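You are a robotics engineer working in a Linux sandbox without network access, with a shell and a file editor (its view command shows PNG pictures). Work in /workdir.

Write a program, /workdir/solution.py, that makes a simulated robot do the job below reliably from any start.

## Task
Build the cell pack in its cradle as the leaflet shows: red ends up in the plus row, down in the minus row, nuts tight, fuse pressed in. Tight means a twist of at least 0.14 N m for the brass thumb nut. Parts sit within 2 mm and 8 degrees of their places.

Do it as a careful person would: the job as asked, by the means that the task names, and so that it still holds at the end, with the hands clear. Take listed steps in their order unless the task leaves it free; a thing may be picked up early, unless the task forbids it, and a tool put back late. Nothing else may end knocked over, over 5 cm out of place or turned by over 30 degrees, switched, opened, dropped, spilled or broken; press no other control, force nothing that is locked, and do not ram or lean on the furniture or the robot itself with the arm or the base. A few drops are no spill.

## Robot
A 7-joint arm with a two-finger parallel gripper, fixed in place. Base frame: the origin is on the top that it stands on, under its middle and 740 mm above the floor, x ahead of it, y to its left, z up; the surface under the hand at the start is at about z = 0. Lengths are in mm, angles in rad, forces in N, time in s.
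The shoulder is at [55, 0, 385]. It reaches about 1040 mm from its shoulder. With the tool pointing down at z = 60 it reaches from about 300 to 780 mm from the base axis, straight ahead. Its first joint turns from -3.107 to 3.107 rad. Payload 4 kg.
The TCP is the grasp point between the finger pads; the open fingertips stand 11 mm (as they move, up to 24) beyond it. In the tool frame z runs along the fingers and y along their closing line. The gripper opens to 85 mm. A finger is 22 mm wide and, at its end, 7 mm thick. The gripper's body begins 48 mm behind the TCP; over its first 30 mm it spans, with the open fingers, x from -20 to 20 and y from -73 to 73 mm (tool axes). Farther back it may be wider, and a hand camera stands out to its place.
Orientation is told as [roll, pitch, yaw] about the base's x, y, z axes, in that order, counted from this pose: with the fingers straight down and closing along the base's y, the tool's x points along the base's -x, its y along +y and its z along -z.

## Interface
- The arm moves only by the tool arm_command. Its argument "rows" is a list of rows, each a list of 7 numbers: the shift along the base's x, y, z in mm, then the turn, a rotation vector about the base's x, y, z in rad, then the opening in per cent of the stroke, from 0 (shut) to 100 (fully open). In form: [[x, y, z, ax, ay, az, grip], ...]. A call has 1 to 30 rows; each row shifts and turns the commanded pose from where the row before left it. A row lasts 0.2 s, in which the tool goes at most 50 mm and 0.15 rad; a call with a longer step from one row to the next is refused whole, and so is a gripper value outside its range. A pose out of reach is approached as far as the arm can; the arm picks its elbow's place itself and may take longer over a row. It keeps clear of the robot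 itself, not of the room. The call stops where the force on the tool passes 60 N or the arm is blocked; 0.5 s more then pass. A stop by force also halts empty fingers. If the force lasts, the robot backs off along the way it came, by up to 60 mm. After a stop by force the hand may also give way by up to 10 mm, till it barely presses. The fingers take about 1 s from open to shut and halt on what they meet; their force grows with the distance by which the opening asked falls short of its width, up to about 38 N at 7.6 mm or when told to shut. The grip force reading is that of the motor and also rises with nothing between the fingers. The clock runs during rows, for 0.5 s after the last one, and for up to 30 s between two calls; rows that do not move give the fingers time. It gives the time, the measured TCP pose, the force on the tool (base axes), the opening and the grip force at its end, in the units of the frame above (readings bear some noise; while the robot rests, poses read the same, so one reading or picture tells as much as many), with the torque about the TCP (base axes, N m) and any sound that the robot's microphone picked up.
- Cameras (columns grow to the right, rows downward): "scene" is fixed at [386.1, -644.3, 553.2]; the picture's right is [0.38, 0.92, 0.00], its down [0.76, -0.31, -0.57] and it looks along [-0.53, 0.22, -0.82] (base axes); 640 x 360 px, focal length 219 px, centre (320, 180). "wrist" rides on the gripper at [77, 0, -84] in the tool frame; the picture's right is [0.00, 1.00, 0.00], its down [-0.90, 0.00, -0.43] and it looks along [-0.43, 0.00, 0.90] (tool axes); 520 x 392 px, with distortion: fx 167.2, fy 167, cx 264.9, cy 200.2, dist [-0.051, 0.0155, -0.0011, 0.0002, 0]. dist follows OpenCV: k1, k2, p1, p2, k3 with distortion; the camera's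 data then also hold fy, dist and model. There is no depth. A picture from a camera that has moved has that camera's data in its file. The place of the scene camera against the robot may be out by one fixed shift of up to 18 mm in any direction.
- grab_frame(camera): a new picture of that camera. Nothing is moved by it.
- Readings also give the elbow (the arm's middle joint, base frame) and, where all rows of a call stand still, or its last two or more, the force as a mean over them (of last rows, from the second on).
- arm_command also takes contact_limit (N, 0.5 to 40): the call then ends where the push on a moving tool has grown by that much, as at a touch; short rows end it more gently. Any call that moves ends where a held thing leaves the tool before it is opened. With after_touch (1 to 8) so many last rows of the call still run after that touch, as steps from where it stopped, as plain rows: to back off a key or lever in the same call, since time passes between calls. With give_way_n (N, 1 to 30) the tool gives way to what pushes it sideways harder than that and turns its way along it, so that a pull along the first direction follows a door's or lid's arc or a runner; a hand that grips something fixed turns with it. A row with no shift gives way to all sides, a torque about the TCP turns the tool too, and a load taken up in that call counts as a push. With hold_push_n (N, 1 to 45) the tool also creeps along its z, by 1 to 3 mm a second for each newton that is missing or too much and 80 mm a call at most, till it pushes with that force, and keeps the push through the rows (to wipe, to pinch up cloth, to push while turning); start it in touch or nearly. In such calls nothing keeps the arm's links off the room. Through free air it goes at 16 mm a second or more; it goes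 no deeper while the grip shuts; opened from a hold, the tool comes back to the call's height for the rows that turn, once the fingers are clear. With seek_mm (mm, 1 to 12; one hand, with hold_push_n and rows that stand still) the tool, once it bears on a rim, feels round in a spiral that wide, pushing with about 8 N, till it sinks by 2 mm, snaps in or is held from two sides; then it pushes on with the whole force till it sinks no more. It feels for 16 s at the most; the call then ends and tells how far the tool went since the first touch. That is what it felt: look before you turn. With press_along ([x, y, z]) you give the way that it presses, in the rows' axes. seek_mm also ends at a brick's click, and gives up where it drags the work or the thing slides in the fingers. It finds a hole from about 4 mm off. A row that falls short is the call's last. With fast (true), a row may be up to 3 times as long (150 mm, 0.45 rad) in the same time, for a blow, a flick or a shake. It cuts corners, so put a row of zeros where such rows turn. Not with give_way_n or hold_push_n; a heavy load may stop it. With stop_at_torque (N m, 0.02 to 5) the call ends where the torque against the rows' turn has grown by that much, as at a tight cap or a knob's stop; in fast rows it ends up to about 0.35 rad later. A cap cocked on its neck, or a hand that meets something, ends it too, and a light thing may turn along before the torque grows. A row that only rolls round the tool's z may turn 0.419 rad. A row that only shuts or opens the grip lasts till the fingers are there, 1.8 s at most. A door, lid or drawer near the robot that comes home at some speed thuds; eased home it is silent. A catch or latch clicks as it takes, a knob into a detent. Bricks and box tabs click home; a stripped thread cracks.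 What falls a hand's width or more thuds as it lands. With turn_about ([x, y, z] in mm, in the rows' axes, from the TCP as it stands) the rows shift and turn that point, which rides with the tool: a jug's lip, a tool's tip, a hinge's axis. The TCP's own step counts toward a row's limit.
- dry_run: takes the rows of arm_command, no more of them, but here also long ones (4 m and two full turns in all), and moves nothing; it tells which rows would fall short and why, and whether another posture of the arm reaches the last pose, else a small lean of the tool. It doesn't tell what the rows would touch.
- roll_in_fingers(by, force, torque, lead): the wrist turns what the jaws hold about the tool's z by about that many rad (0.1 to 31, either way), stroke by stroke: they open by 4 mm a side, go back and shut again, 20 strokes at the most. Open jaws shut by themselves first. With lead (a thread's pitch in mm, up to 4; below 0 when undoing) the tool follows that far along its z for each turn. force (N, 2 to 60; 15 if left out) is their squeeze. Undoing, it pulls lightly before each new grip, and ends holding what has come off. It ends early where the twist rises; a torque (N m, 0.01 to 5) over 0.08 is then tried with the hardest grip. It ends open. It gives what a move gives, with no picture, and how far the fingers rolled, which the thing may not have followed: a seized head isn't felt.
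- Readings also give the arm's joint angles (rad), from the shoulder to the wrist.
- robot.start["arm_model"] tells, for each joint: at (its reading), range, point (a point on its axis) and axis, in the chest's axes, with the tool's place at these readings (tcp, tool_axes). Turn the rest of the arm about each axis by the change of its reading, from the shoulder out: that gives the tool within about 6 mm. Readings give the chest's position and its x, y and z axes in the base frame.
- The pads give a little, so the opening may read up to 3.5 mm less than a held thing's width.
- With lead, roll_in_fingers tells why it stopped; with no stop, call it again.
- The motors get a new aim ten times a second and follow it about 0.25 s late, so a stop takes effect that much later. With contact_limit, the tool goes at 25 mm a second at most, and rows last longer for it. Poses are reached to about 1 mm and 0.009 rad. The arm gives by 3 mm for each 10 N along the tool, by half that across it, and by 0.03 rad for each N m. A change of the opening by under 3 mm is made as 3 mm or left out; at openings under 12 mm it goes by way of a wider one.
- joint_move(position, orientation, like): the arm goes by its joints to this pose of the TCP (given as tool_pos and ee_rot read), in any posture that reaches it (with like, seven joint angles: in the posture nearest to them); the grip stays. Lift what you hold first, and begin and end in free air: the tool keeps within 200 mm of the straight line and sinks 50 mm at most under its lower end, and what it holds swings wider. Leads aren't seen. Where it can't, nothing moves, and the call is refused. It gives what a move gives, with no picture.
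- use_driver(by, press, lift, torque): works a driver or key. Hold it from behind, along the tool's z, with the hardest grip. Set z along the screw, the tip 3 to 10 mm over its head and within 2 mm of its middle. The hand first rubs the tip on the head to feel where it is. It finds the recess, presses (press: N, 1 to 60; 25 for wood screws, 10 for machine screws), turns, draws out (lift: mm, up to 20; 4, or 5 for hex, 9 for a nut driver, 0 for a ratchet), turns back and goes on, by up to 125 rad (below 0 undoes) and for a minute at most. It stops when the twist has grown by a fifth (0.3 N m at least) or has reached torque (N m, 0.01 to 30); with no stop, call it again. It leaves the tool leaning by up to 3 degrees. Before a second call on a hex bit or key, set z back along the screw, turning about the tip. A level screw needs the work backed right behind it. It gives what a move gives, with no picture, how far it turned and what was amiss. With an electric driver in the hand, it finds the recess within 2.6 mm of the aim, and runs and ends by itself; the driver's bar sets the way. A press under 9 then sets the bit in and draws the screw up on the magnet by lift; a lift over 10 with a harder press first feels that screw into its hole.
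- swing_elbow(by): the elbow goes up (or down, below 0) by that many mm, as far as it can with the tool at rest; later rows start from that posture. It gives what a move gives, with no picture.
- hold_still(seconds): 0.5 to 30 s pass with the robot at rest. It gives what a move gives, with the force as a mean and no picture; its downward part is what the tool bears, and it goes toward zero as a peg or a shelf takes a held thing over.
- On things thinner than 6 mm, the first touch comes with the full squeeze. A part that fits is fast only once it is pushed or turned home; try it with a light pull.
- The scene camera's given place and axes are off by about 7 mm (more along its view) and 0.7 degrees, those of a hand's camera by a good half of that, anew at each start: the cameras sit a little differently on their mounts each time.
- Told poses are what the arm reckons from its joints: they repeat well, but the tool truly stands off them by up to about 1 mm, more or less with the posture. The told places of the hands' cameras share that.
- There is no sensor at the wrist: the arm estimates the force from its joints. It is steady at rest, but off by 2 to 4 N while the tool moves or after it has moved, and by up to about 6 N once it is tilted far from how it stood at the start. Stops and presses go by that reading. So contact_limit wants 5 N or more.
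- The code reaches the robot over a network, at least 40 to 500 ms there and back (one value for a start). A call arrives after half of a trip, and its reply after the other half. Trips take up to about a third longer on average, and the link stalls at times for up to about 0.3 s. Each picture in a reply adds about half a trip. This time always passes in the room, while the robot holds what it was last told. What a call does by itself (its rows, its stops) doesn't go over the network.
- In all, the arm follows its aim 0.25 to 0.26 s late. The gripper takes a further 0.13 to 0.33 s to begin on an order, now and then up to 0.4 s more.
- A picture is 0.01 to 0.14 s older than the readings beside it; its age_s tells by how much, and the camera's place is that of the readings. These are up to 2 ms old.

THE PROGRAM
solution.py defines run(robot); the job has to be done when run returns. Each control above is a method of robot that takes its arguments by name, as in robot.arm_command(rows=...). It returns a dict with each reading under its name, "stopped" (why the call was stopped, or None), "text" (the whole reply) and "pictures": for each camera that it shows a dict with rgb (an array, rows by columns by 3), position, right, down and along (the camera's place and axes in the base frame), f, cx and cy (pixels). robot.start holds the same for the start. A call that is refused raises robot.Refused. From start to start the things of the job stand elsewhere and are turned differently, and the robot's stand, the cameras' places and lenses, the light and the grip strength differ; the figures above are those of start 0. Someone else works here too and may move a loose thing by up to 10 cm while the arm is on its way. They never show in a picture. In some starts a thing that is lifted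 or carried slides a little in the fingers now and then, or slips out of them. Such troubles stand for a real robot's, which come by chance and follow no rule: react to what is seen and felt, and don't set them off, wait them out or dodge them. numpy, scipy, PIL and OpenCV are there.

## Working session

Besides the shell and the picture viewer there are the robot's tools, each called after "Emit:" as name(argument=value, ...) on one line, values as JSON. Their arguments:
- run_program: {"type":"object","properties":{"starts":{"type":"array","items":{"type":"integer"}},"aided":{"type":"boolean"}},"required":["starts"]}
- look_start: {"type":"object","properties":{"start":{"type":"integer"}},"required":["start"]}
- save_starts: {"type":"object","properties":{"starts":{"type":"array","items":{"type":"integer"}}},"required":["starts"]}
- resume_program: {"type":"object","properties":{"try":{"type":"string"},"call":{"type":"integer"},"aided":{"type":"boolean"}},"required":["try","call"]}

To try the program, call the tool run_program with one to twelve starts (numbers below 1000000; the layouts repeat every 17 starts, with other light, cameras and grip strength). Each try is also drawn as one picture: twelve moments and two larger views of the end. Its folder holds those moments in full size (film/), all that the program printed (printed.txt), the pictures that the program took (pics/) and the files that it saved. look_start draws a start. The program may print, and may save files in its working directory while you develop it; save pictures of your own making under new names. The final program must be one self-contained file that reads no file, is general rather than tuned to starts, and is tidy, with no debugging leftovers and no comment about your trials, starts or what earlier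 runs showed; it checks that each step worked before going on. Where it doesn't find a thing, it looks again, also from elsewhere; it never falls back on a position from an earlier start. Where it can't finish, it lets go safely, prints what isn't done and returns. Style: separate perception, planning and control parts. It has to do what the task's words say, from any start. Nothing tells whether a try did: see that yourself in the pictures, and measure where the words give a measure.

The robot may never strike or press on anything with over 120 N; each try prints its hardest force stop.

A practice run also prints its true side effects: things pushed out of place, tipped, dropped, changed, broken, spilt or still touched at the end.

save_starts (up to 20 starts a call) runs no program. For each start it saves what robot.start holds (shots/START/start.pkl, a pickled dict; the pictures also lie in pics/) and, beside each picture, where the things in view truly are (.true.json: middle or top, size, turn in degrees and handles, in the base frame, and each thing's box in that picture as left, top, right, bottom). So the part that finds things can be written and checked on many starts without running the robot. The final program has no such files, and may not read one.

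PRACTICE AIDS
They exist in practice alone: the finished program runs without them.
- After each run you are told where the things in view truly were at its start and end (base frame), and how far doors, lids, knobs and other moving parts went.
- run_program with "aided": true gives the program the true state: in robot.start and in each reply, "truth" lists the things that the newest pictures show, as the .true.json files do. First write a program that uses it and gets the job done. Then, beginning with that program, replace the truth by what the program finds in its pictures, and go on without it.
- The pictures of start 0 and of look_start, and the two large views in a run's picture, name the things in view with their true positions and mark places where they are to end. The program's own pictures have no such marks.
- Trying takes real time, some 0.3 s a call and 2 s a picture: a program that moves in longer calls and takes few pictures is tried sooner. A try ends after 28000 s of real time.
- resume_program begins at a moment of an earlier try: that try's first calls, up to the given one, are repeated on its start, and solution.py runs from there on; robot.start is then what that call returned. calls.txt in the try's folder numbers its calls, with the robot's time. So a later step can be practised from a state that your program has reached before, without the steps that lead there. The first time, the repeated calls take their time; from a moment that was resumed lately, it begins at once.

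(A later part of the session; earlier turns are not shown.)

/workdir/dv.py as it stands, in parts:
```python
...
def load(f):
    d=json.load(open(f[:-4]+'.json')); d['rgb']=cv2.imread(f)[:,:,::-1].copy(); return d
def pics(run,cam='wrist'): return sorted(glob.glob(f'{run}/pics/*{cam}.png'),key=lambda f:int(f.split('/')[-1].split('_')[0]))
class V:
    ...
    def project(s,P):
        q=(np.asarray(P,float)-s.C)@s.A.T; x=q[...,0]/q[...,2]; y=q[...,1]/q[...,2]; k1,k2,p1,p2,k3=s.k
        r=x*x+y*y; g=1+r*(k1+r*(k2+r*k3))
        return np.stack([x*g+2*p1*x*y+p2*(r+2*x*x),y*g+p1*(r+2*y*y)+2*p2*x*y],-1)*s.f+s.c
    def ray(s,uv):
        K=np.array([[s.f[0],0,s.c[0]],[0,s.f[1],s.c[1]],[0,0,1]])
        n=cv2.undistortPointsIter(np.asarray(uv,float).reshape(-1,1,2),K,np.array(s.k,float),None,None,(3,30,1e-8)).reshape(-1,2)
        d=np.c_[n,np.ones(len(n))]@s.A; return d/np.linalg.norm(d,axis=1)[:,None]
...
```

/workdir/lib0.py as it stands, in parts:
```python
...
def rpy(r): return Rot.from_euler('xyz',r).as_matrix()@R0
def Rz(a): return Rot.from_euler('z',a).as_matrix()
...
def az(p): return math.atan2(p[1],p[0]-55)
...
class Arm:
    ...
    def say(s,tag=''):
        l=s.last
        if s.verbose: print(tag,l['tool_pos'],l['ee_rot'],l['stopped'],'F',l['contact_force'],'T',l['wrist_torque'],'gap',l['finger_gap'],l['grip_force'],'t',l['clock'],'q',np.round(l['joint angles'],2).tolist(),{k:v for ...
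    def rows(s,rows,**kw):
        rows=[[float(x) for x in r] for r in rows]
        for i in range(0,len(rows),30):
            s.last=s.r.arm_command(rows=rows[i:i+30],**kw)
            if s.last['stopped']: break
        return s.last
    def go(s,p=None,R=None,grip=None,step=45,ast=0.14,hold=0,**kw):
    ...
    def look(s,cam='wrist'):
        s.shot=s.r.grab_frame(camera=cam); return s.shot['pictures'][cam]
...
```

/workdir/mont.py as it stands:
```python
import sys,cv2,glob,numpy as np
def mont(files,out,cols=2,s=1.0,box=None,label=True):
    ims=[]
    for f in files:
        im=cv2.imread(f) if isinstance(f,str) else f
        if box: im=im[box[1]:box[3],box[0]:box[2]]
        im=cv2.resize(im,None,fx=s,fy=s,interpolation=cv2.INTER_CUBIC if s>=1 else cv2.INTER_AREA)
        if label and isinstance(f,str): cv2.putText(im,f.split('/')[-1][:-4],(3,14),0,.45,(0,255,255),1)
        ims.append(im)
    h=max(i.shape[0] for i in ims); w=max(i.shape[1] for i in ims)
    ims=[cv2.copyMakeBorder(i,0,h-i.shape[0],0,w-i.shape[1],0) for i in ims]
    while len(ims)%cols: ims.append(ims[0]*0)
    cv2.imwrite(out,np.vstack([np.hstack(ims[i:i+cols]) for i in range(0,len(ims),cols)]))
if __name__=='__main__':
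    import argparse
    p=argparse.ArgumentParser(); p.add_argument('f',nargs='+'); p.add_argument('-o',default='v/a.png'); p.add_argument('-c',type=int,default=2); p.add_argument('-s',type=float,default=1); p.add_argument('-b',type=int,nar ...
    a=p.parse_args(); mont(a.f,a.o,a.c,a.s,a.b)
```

View /workdir/v/a.png

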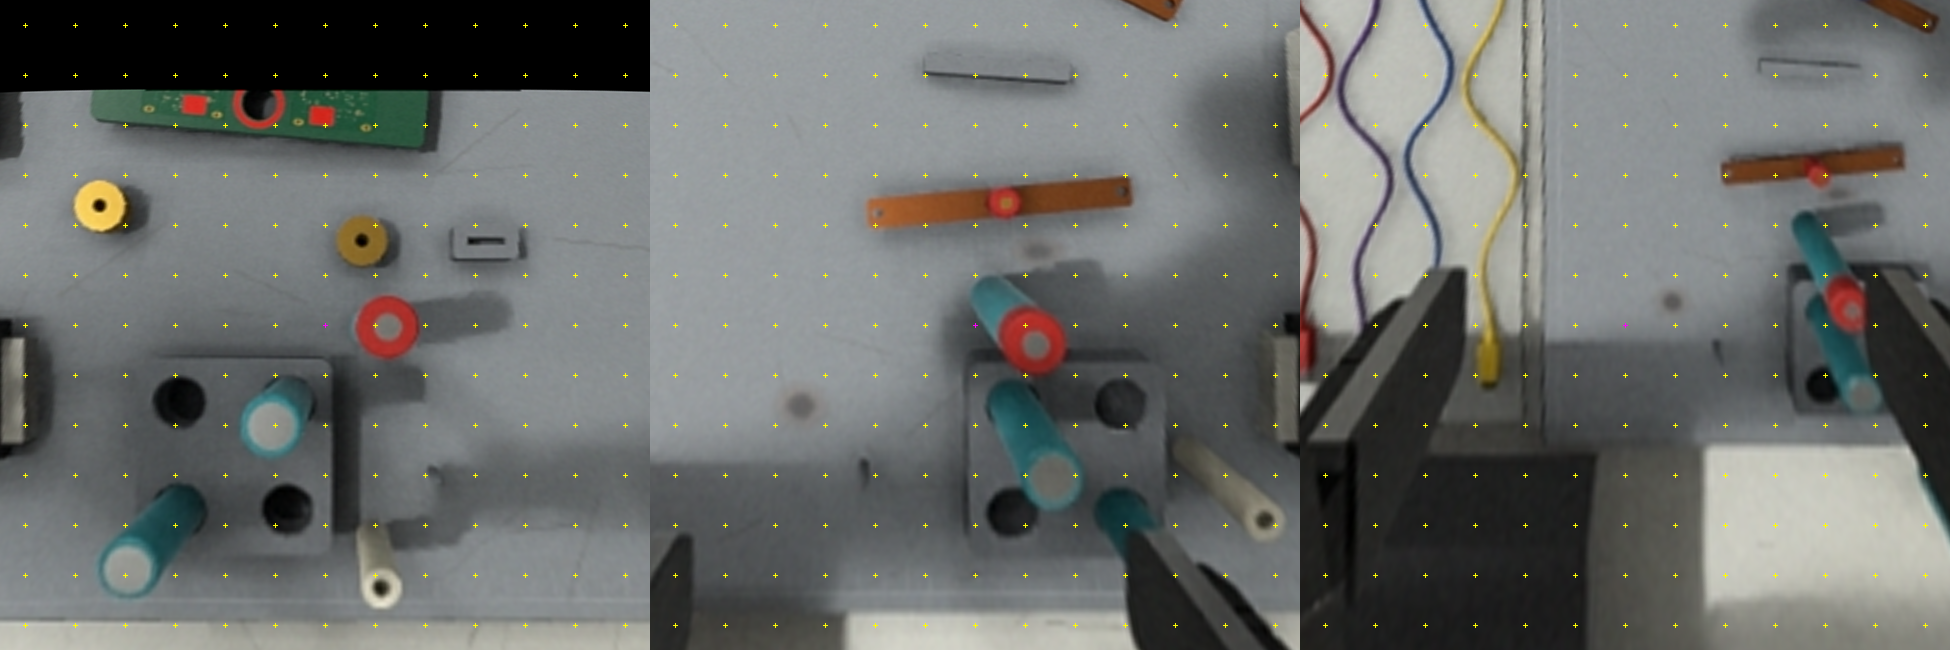

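```bash
cd /workdir; python3 - <<'E'
from dv import *
from mont import mont
ims=[]
def box(im,v,lo,hi,s,col=(0,255,255)):
    import itertools
    C=np.array(list(itertools.product(*zip(lo,hi))),float)
    for i in range(8):
        for j in range(i):
            if bin(i^j).count('1')==1:
                a,b=(v.project(C[[i,j]])+.5)*s
                cv2.line(im,tuple(map(int,a)),tuple(map(int,b)),col,1)
for st,b in ((3,(380,130,560,310)),(9,(360,130,560,310)),(2,(60,30,260,210)),(16,(50,200,250,360))):
    v=V(load(f'shots/{st}/pics/000_scene.png')); s=2.4
    im=cv2.resize(v.rgb[:,:,::-1],None,fx=s,fy=s,interpolation=cv2.INTER_CUBIC)
    im=(255*(im/255.)**.6).astype(np.uint8)
    box(im,v,(-100,-100,70),(115,200,100),s)
    ims.append(im[int(b[1]*s):int(b[3]*s),int(b[0]*s):int(b[2]*s)])
mont(ims,'v/a.png',4)
E
```

```text
(no output)
```

View /workdir/v/a.png

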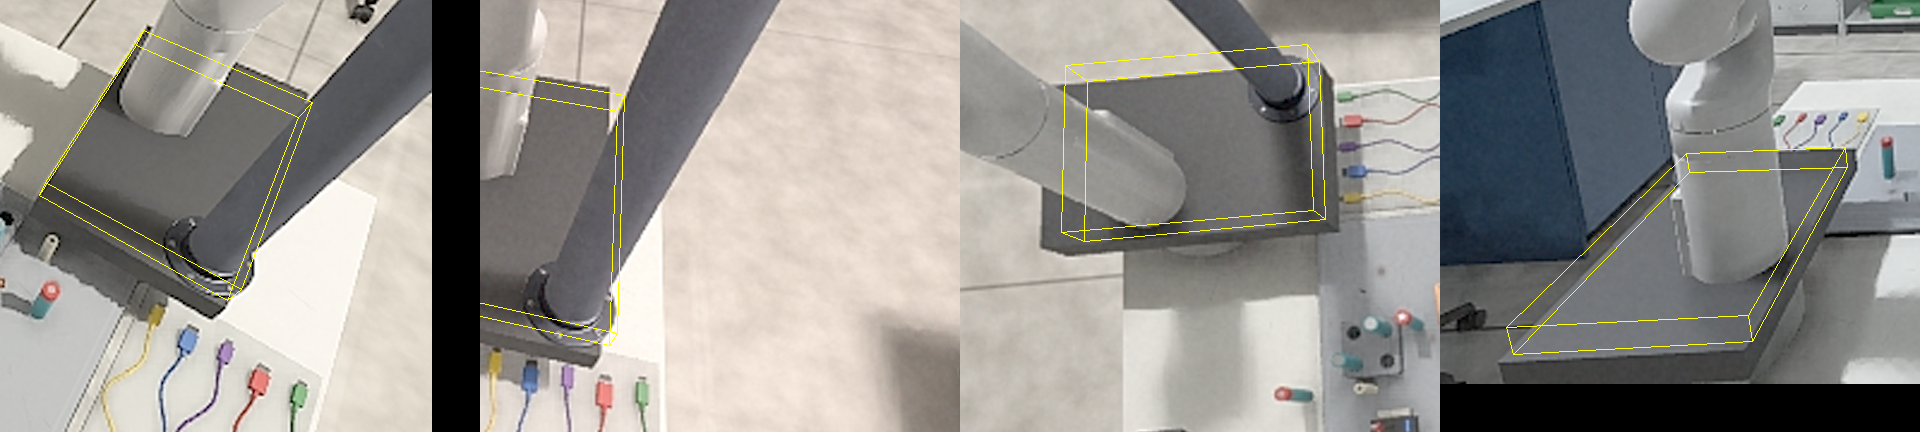

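```bash
cd /workdir; python3 - <<'E'
from dv import *
obs=[(3,(380,130),0,[((43,190),1,1),((225,308),0,1),((310,100),0,0),((143,30),1,0)]),(2,(60,30),960,[((1042,250),1,0),((1325,228),1,1),((1318,62),0,1)]),(16,(50,200),1440,[((1500,364),0,0),((1763,352),1,0),((1857,148),1,1)])]
def res(x):
    r=[]
    for st,o,off,L in obs:
        v=V(load(f'shots/{st}/pics/000_scene.png'))
        for (u,w),i,j in L: r+=list(v.project([x[i],x[2+j],x[4]])-(np.array([u-off,w])/2.4+o-.5))
    return r
r=least_squares(res,[-100,115,-100,200,100]); print(r.x.round(),np.round(r.fun,1))
# leaflet corners from wrist pictures
import pickle
par=pickle.load(open('par2.pkl','rb')); m=np.array([par['m%d'%i] for i in range(6)])
f=pics('runs/004_start2')[1:8]; vs=[V(load(x),m) for x in f]
def tri(L):
    A=np.zeros((3,3));b=np.zeros(3)
    for i,(u,w) in L:
        d=vs[i].ray([[(u-624*(i%3))/1.2,(w-360*(i//3))/1.2]])[0]; M=np.eye(3)-np.outer(d,d); A+=M;b+=M@vs[i].C
    return np.linalg.solve(A,b).round()
print('foot -x',tri([(0,(466,124)),(1,(1012,74)),(2,(1750,74)),(4,(1026,470)),(5,(1768,470))]))
print('foot +x',tri([(0,(175,126)),(2,(1390,74)),(3,(252,435)),(5,(1372,472)),(6,(242,830))]))
print('top +x',tri([(2,(1349,352)),(3,(240,712))]))
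E
python3 mont.py runs/006_start2/film/*0[2-9]*.png -c 4 -s .75 2>/dev/null; ls runs/006_start2/film
```

```text
[ -94.  127. -124.  209.   85.] [-5.7 -0.4  0.3 -4.  -1.9 -1.8 -2.1 -2.4  4.5 -0.7  0.9 -1.6  1.3 -2.2
 -2.2 -0.4 -4.5 -1.1  0.2  2.4]
foot -x [218. 474.   0.]
foot +x [640. 475.  -0.]
top +x [635. 622. 265.]
00_0s.png
01_12s.png
02_19s.png
03_32s.png
04_43s.png
05_48s.png
06_64s.png
07_69s.png
08_81s.png
09_92s.png
10_98s.png
11_103s.png
```

```bash
cd /workdir
cat lib0.py > solution.py; cat >> solution.py <<'E'
def run(robot):
    a=Arm(robot); a.verbose=False
    T=robot.start['truth']; T=T['things'] if isinstance(T,dict) else T
    m=[t for t in T if t['name']=='protection board'][0]
    yaw=np.radians(m['yaw']+5); c=np.array(m['centre'])*[1,1,0]-Rz(yaw)@[175,130,0]
    print('cradle',c,yaw)
    t0=time.time()
    a.go([a.p[0],a.p[1],340])
    for z in (az(a.p)*.6,):
        a.go([60+380*math.cos(z),380*math.sin(z),340],rpy([0,0,z+np.pi]),hold=1); a.look()
    print('t',time.time()-t0,a.last['clock'])
    def at(x,y,z,h):
        a.go(c+Rz(yaw)@[x,y,0]+[0,0,z],rpy([0,0,yaw+h]),hold=2); a.look()
        if len(a.last)>17 or a.last['stopped']: a.verbose=True; a.say(); a.verbose=False
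    h=np.pi/2
    at(0,0,240,-h)
    for p in ((55,0,135),(-55,0,135),(-230,30,190),(-70,30,190),(90,30,190),(250,30,190)): at(*p,-h)
    a.go(c+Rz(yaw)@[150,20,0]+[0,0,190],rpy([0,0,yaw+h]))
    for p in ((250,20,190),(90,20,190),(-70,20,190),(-230,20,190),(-55,0,135),(55,0,135)): at(*p,h)
    print('t',time.time()-t0,a.last['clock'])
    t0=time.time(); a.look(); print('pic',time.time()-t0)
    if abs(c[0]-430)<3 and abs(robot.start['tool_pos'][0]-467.6)<1:
        def rel(d,n=1):
            t0=time.time(); a.rows([[*d,0,0,0,a.grip]]*n); print(d,n,a.last['tool_pos'],a.last['ee_rot'],round(time.time()-t0,2))
        for i in range(8): rel([.3,0,0])
        rel([.3,0,0],8); rel([-.3,0,0],8); rel([0,0,0],20)
        for i in range(6): rel([0,.3,-1])
        rel([0,0,-1],10);rel([0,0,1],10)
        print(robot.dry_run(rows=[[400,0,0,0,0,0,50]])['text'])
        r=robot.dry_run(rows=[[10,0,0,0,0,0,50]]); print({k:v for k,v in r.items() if k!='truth'})
E
```

```text
(no output)
```

Emit:
run_program(starts=[2,3,8], aided=true)

```text
start 2: the program ran to its end; ended at 60 s after 52 calls; force stops 0; side effects: none; picture: runs/007_start2/film.png
truly, at the start (base frame, mm): pack cell middle [320.0, 132.0, 33.0], turned 178.0 degrees; pack cell middle [244.0, 251.0, 43.0], turned 0.0 degrees; pack cell middle [286.0, 209.0, 43.0], turned 0.0 degrees; pack cell middle [239.0, 290.0, 43.0], turned 77.0 degrees; pack cell middle [574.0, 209.0, 43.0], turned 0.0 degrees; pack cell middle [650.0, 280.0, 43.0], turned -71.0 degrees; pack cell middle [419.0, 183.0, 43.0], turned -33.0 degrees; pack cell middle [616.0, 251.0, 43.0], turned 0.0 degrees; spacer sleeve middle [321.0, 225.0, 32.0], turned 14.0 degrees; bus bar middle [240.0, 330.0, 25.0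], turned 5.0 degrees; spacer sleeve middle [650.0, 193.0, 32.0], turned 151.0 degrees; bus bar middle [268.0, 434.0, 18.0], turned -27.0 degrees; cell grid middle [425.0, 375.0, 23.0], turned 3.0 degrees; protection board middle [605.0, 385.0, 23.0], turned -5.0 degrees; brass thumb nut middle [540.0, 329.0, 15.0], turned -85.0 degrees; brass thumb nut middle [645.0, 315.0, 15.0], turned 0.0 degrees
truly, at the end (base frame, mm): pack cell middle [320.0, 132.0, 33.0], turned 178.0 degrees; pack cell middle [244.0, 251.0, 43.0], turned 0.0 degrees; pack cell middle [286.0, 209.0, 43.0], turned 0.0 degrees; pack cell middle [239.0, 290.0, 43.0], turned 77.0 degrees; pack cell middle [574.0, 209.0, 43.0], turned 0.0 degrees; pack cell middle [650.0, 280.0, 43.0], turned -71.0 degrees; pack cell middle [419.0, 183.0, 43.0], turned -33.0 degrees; pack cell middle [616.0, 251.0, 43.0], turned 0.0 degrees; spacer sleeve middle [321.0, 225.0, 32.0], turned 14.0 degrees; bus bar middle [240.0, 330.0, 25.0], turned 5.0 degrees; spacer sleeve middle [650.0, 193.0, 32.0], turned 151.0 degrees; bus bar middle [268.0, 434.0, 18.0], turned -27.0 degrees; cell grid middle [425.0, 375.0, 23.0], turned 3.0 degrees; protection board middle [605.0, 385.0, 23.0], turned -5.0 degrees; brass thumb nut middle [540.0, 329.0, 15.0], turned -85.0 degrees; brass thumb nut middle [645.0, 315.0, 15.0], turned 0.0 degrees
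cradle [430. 255.   0.] 0.0
t 8.871010541915894 6.0
t 46.522632360458374 35.6
pic 0.596757173538208
[0.3, 0, 0] 1 [484.0, 254.9, 134.8] [0.0, 0.0, 1.573] 0.46
[0.3, 0, 0] 1 [485.1, 254.5, 134.6] [0.0, 0.0, 1.573] 0.45
[0.3, 0, 0] 1 [485.1, 254.6, 134.6] [0.0, 0.0, 1.573] 0.49
[0.3, 0, 0] 1 [485.1, 254.6, 134.7] [0.0, 0.0, 1.573] 0.43
[0.3, 0, 0] 1 [485.9, 254.5, 134.7] [0.002, 0.0, 1.573] 0.55
[0.3, 0, 0] 1 [485.7, 254.8, 134.9] [0.0, 0.0, 1.573] 0.57
[0.3, 0, 0] 1 [486.5, 254.6, 134.7] [0.0, 0.0, 1.573] 0.51
[0.3, 0, 0] 1 [486.4, 254.7, 134.7] [0.0, 0.0, 1.573] 0.92
[0.3, 0, 0] 8 [488.8, 254.5, 134.9] [0.0, 0.0, 1.573] 0.95
[-0.3, 0, 0] 8 [486.6, 254.9, 135.0] [0.0, 0.0, 1.573] 0.94
[0, 0, 0] 20 [486.6, 254.9, 134.9] [0.0, 0.0, 1.573] 2.46
[0, 0.3, -1] 1 [486.7, 254.7, 133.7] [0.002, 0.0, 1.573] 0.46
[0, 0.3, -1] 1 [486.9, 255.9, 132.7] [0.002, 0.0, 1.573] 0.93
[0, 0.3, -1] 1 [486.9, 255.7, 131.4] [0.002, 0.0, 1.573] 0.39
[0, 0.3, -1] 1 [486.9, 255.7, 131.5] [0.0, 0.0, 1.573] 0.49
[0, 0.3, -1] 1 [487.0, 256.0, 130.1] [0.0, 0.0, 1.573] 0.58
[0, 0.3, -1] 1 [487.0, 256.9, 128.9] [0.0, 0.0, 1.573] 0.43
[0, 0, -1] 10 [486.6, 256.6, 118.9] [0.002, 0.0, 1.573] 1.1
[0, 0, 1] 10 [486.8, 256.2, 128.1] [0.0, 0.0, 1.573] 1.5
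would fall short: row 1 (row 1: joint 4 at its end (1 is at the shoulder); short by 139.0 mm and 0.0 rad; no clear posture reaches the last pose from here)
{'stopped': None, 'text': 'every row is in reach', 'every row is in reach': '', 'pictures': {}}

start 3: the program ran to its end; ended at 40 s after 31 calls; force stops 0; side effects: none; picture: runs/007_start3/film.png
truly, at the start (base frame, mm): pack cell middle [235.0, 161.0, 43.0], turned -120.0 degrees; pack cell middle [144.0, 251.0, 43.0], turned 0.0 degrees; pack cell middle [186.0, 209.0, 43.0], turned 0.0 degrees; pack cell middle [60.0, 286.0, 43.0], turned 69.0 degrees; pack cell middle [474.0, 209.0, 43.0], turned 0.0 degrees; pack cell middle [750.0, 209.0, 9.0], turned 94.0 degrees; pack cell middle [304.0, 197.0, 43.0], turned 74.0 degrees; pack cell middle [516.0, 251.0, 43.0], turned 0.0 degrees; spacer sleeve middle [85.0, 220.0, 32.0], turned 0.0 degrees; bus bar middle [155.0, 300.0, 18.0], turned 25.0 degrees; spacer sleeve middle [618.0, 187.0, 32.0], turned -67.0 degrees; bus bar middle [170.0, 444.0, 18.0], turned -167.0 degrees; cell grid middle [324.0, 388.0, 23.0], turned -20.0 degrees; protection board middle [505.0, 385.0, 23.0], turned -5.0 degrees; brass thumb nut middle [354.0, 440.0, 15.0], turned 118.0 degrees; brass thumb nut middle [483.0, 309.0, 15.0], turned -131.0 degrees
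truly, at the end (base frame, mm): pack cell middle [235.0, 161.0, 43.0], turned -120.0 degrees; pack cell middle [144.0, 251.0, 43.0], turned 0.0 degrees; pack cell middle [186.0, 209.0, 43.0], turned 0.0 degrees; pack cell middle [60.0, 286.0, 43.0], turned 69.0 degrees; pack cell middle [474.0, 209.0, 43.0], turned 0.0 degrees; pack cell middle [750.0, 209.0, 9.0], turned 94.0 degrees; pack cell middle [304.0, 197.0, 43.0], turned 74.0 degrees; pack cell middle [516.0, 251.0, 43.0], turned 0.0 degrees; spacer sleeve middle [85.0, 220.0, 32.0], turned 0.0 degrees; bus bar middle [155.0, 300.0, 18.0], turned 25.0 degrees; spacer sleeve middle [618.0, 187.0, 32.0], turned -67.0 degrees; bus bar middle [170.0, 444.0, 18.0], turned -167.0 degrees; cell grid middle [324.0, 388.0, 23.0], turned -20.0 degrees; protection board middle [505.0, 385.0, 23.0], turned -5.0 degrees; brass thumb nut middle [354.0, 440.0, 15.0], turned 118.0 degrees; brass thumb nut middle [483.0, 309.0, 15.0], turned -131.0 degrees
cradle [330. 255.   0.] 0.0
t 6.556394577026367 6.1
t 45.538939476013184 39.8
pic 0.7160191535949707

start 8: the program ran to its end; ended at 46 s after 31 calls; force stops 0; side effects: none; picture: runs/007_start8/film.png
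truly, at the start (base frame, mm): pack cell middle [427.0, 145.0, 33.0], turned -56.0 degrees; pack cell middle [244.0, 251.0, 43.0], turned 0.0 degrees; pack cell middle [286.0, 209.0, 43.0], turned 0.0 degrees; pack cell middle [326.0, 262.0, 43.0], turned 111.0 degrees; pack cell middle [574.0, 209.0, 43.0], turned 0.0 degrees; pack cell middle [704.0, 137.0, 33.0], turned 76.0 degrees; pack cell middle [615.0, 123.0, 33.0], turned -128.0 degrees; pack cell middle [616.0, 251.0, 43.0], turned 0.0 degrees; spacer sleeve middle [230.0, 168.0, 32.0], turned -147.0 degrees; bus bar middle [225.0, 305.0, 16.0], turned 12.0 degrees; spacer sleeve middle [769.0, 198.0, 32.0], turned -30.0 degrees; bus bar middle [271.0, 395.0, 22.0], turned -175.0 degrees; cell grid middle [425.0, 375.0, 23.0], turned 3.0 degrees; protection board middle [605.0, 385.0, 23.0], turned -5.0 degrees; brass thumb nut middle [454.0, 310.0, 15.0], turned -152.0 degrees; brass thumb nut middle [526.0, 306.0, 15.0], turned 61.0 degrees
truly, at the end (base frame, mm): pack cell middle [427.0, 145.0, 33.0], turned -56.0 degrees; pack cell middle [244.0, 251.0, 43.0], turned 0.0 degrees; pack cell middle [286.0, 209.0, 43.0], turned 0.0 degrees; pack cell middle [326.0, 262.0, 43.0], turned 111.0 degrees; pack cell middle [574.0, 209.0, 43.0], turned 0.0 degrees; pack cell middle [704.0, 137.0, 33.0], turned 76.0 degrees; pack cell middle [615.0, 123.0, 33.0], turned -128.0 degrees; pack cell middle [616.0, 251.0, 43.0], turned 0.0 degrees; spacer sleeve middle [230.0, 168.0, 32.0], turned -147.0 degrees; bus bar middle [225.0, 305.0, 16.0], turned 12.0 degrees; spacer sleeve middle [769.0, 198.0, 32.0], turned -30.0 degrees; bus bar middle [271.0, 395.0, 22.0], turned -175.0 degrees; cell grid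 middle [425.0, 375.0, 23.0], turned 3.0 degrees; protection board middle [605.0, 385.0, 23.0], turned -5.0 degrees; brass thumb nut middle [454.0, 310.0, 15.0], turned -152.0 degrees; brass thumb nut middle [526.0, 306.0, 15.0], turned 61.0 degrees
cradle [430. 255.   0.] 0.0
t 7.920372009277344 6.8
t 49.658793687820435 44.7
pic 0.9386172294616699
```

```bash
cd /workdir; sed -i "/print('t',/d; /print('pic'/d; /print('cradle'/d" solution.py
```

```text
(no output)
```

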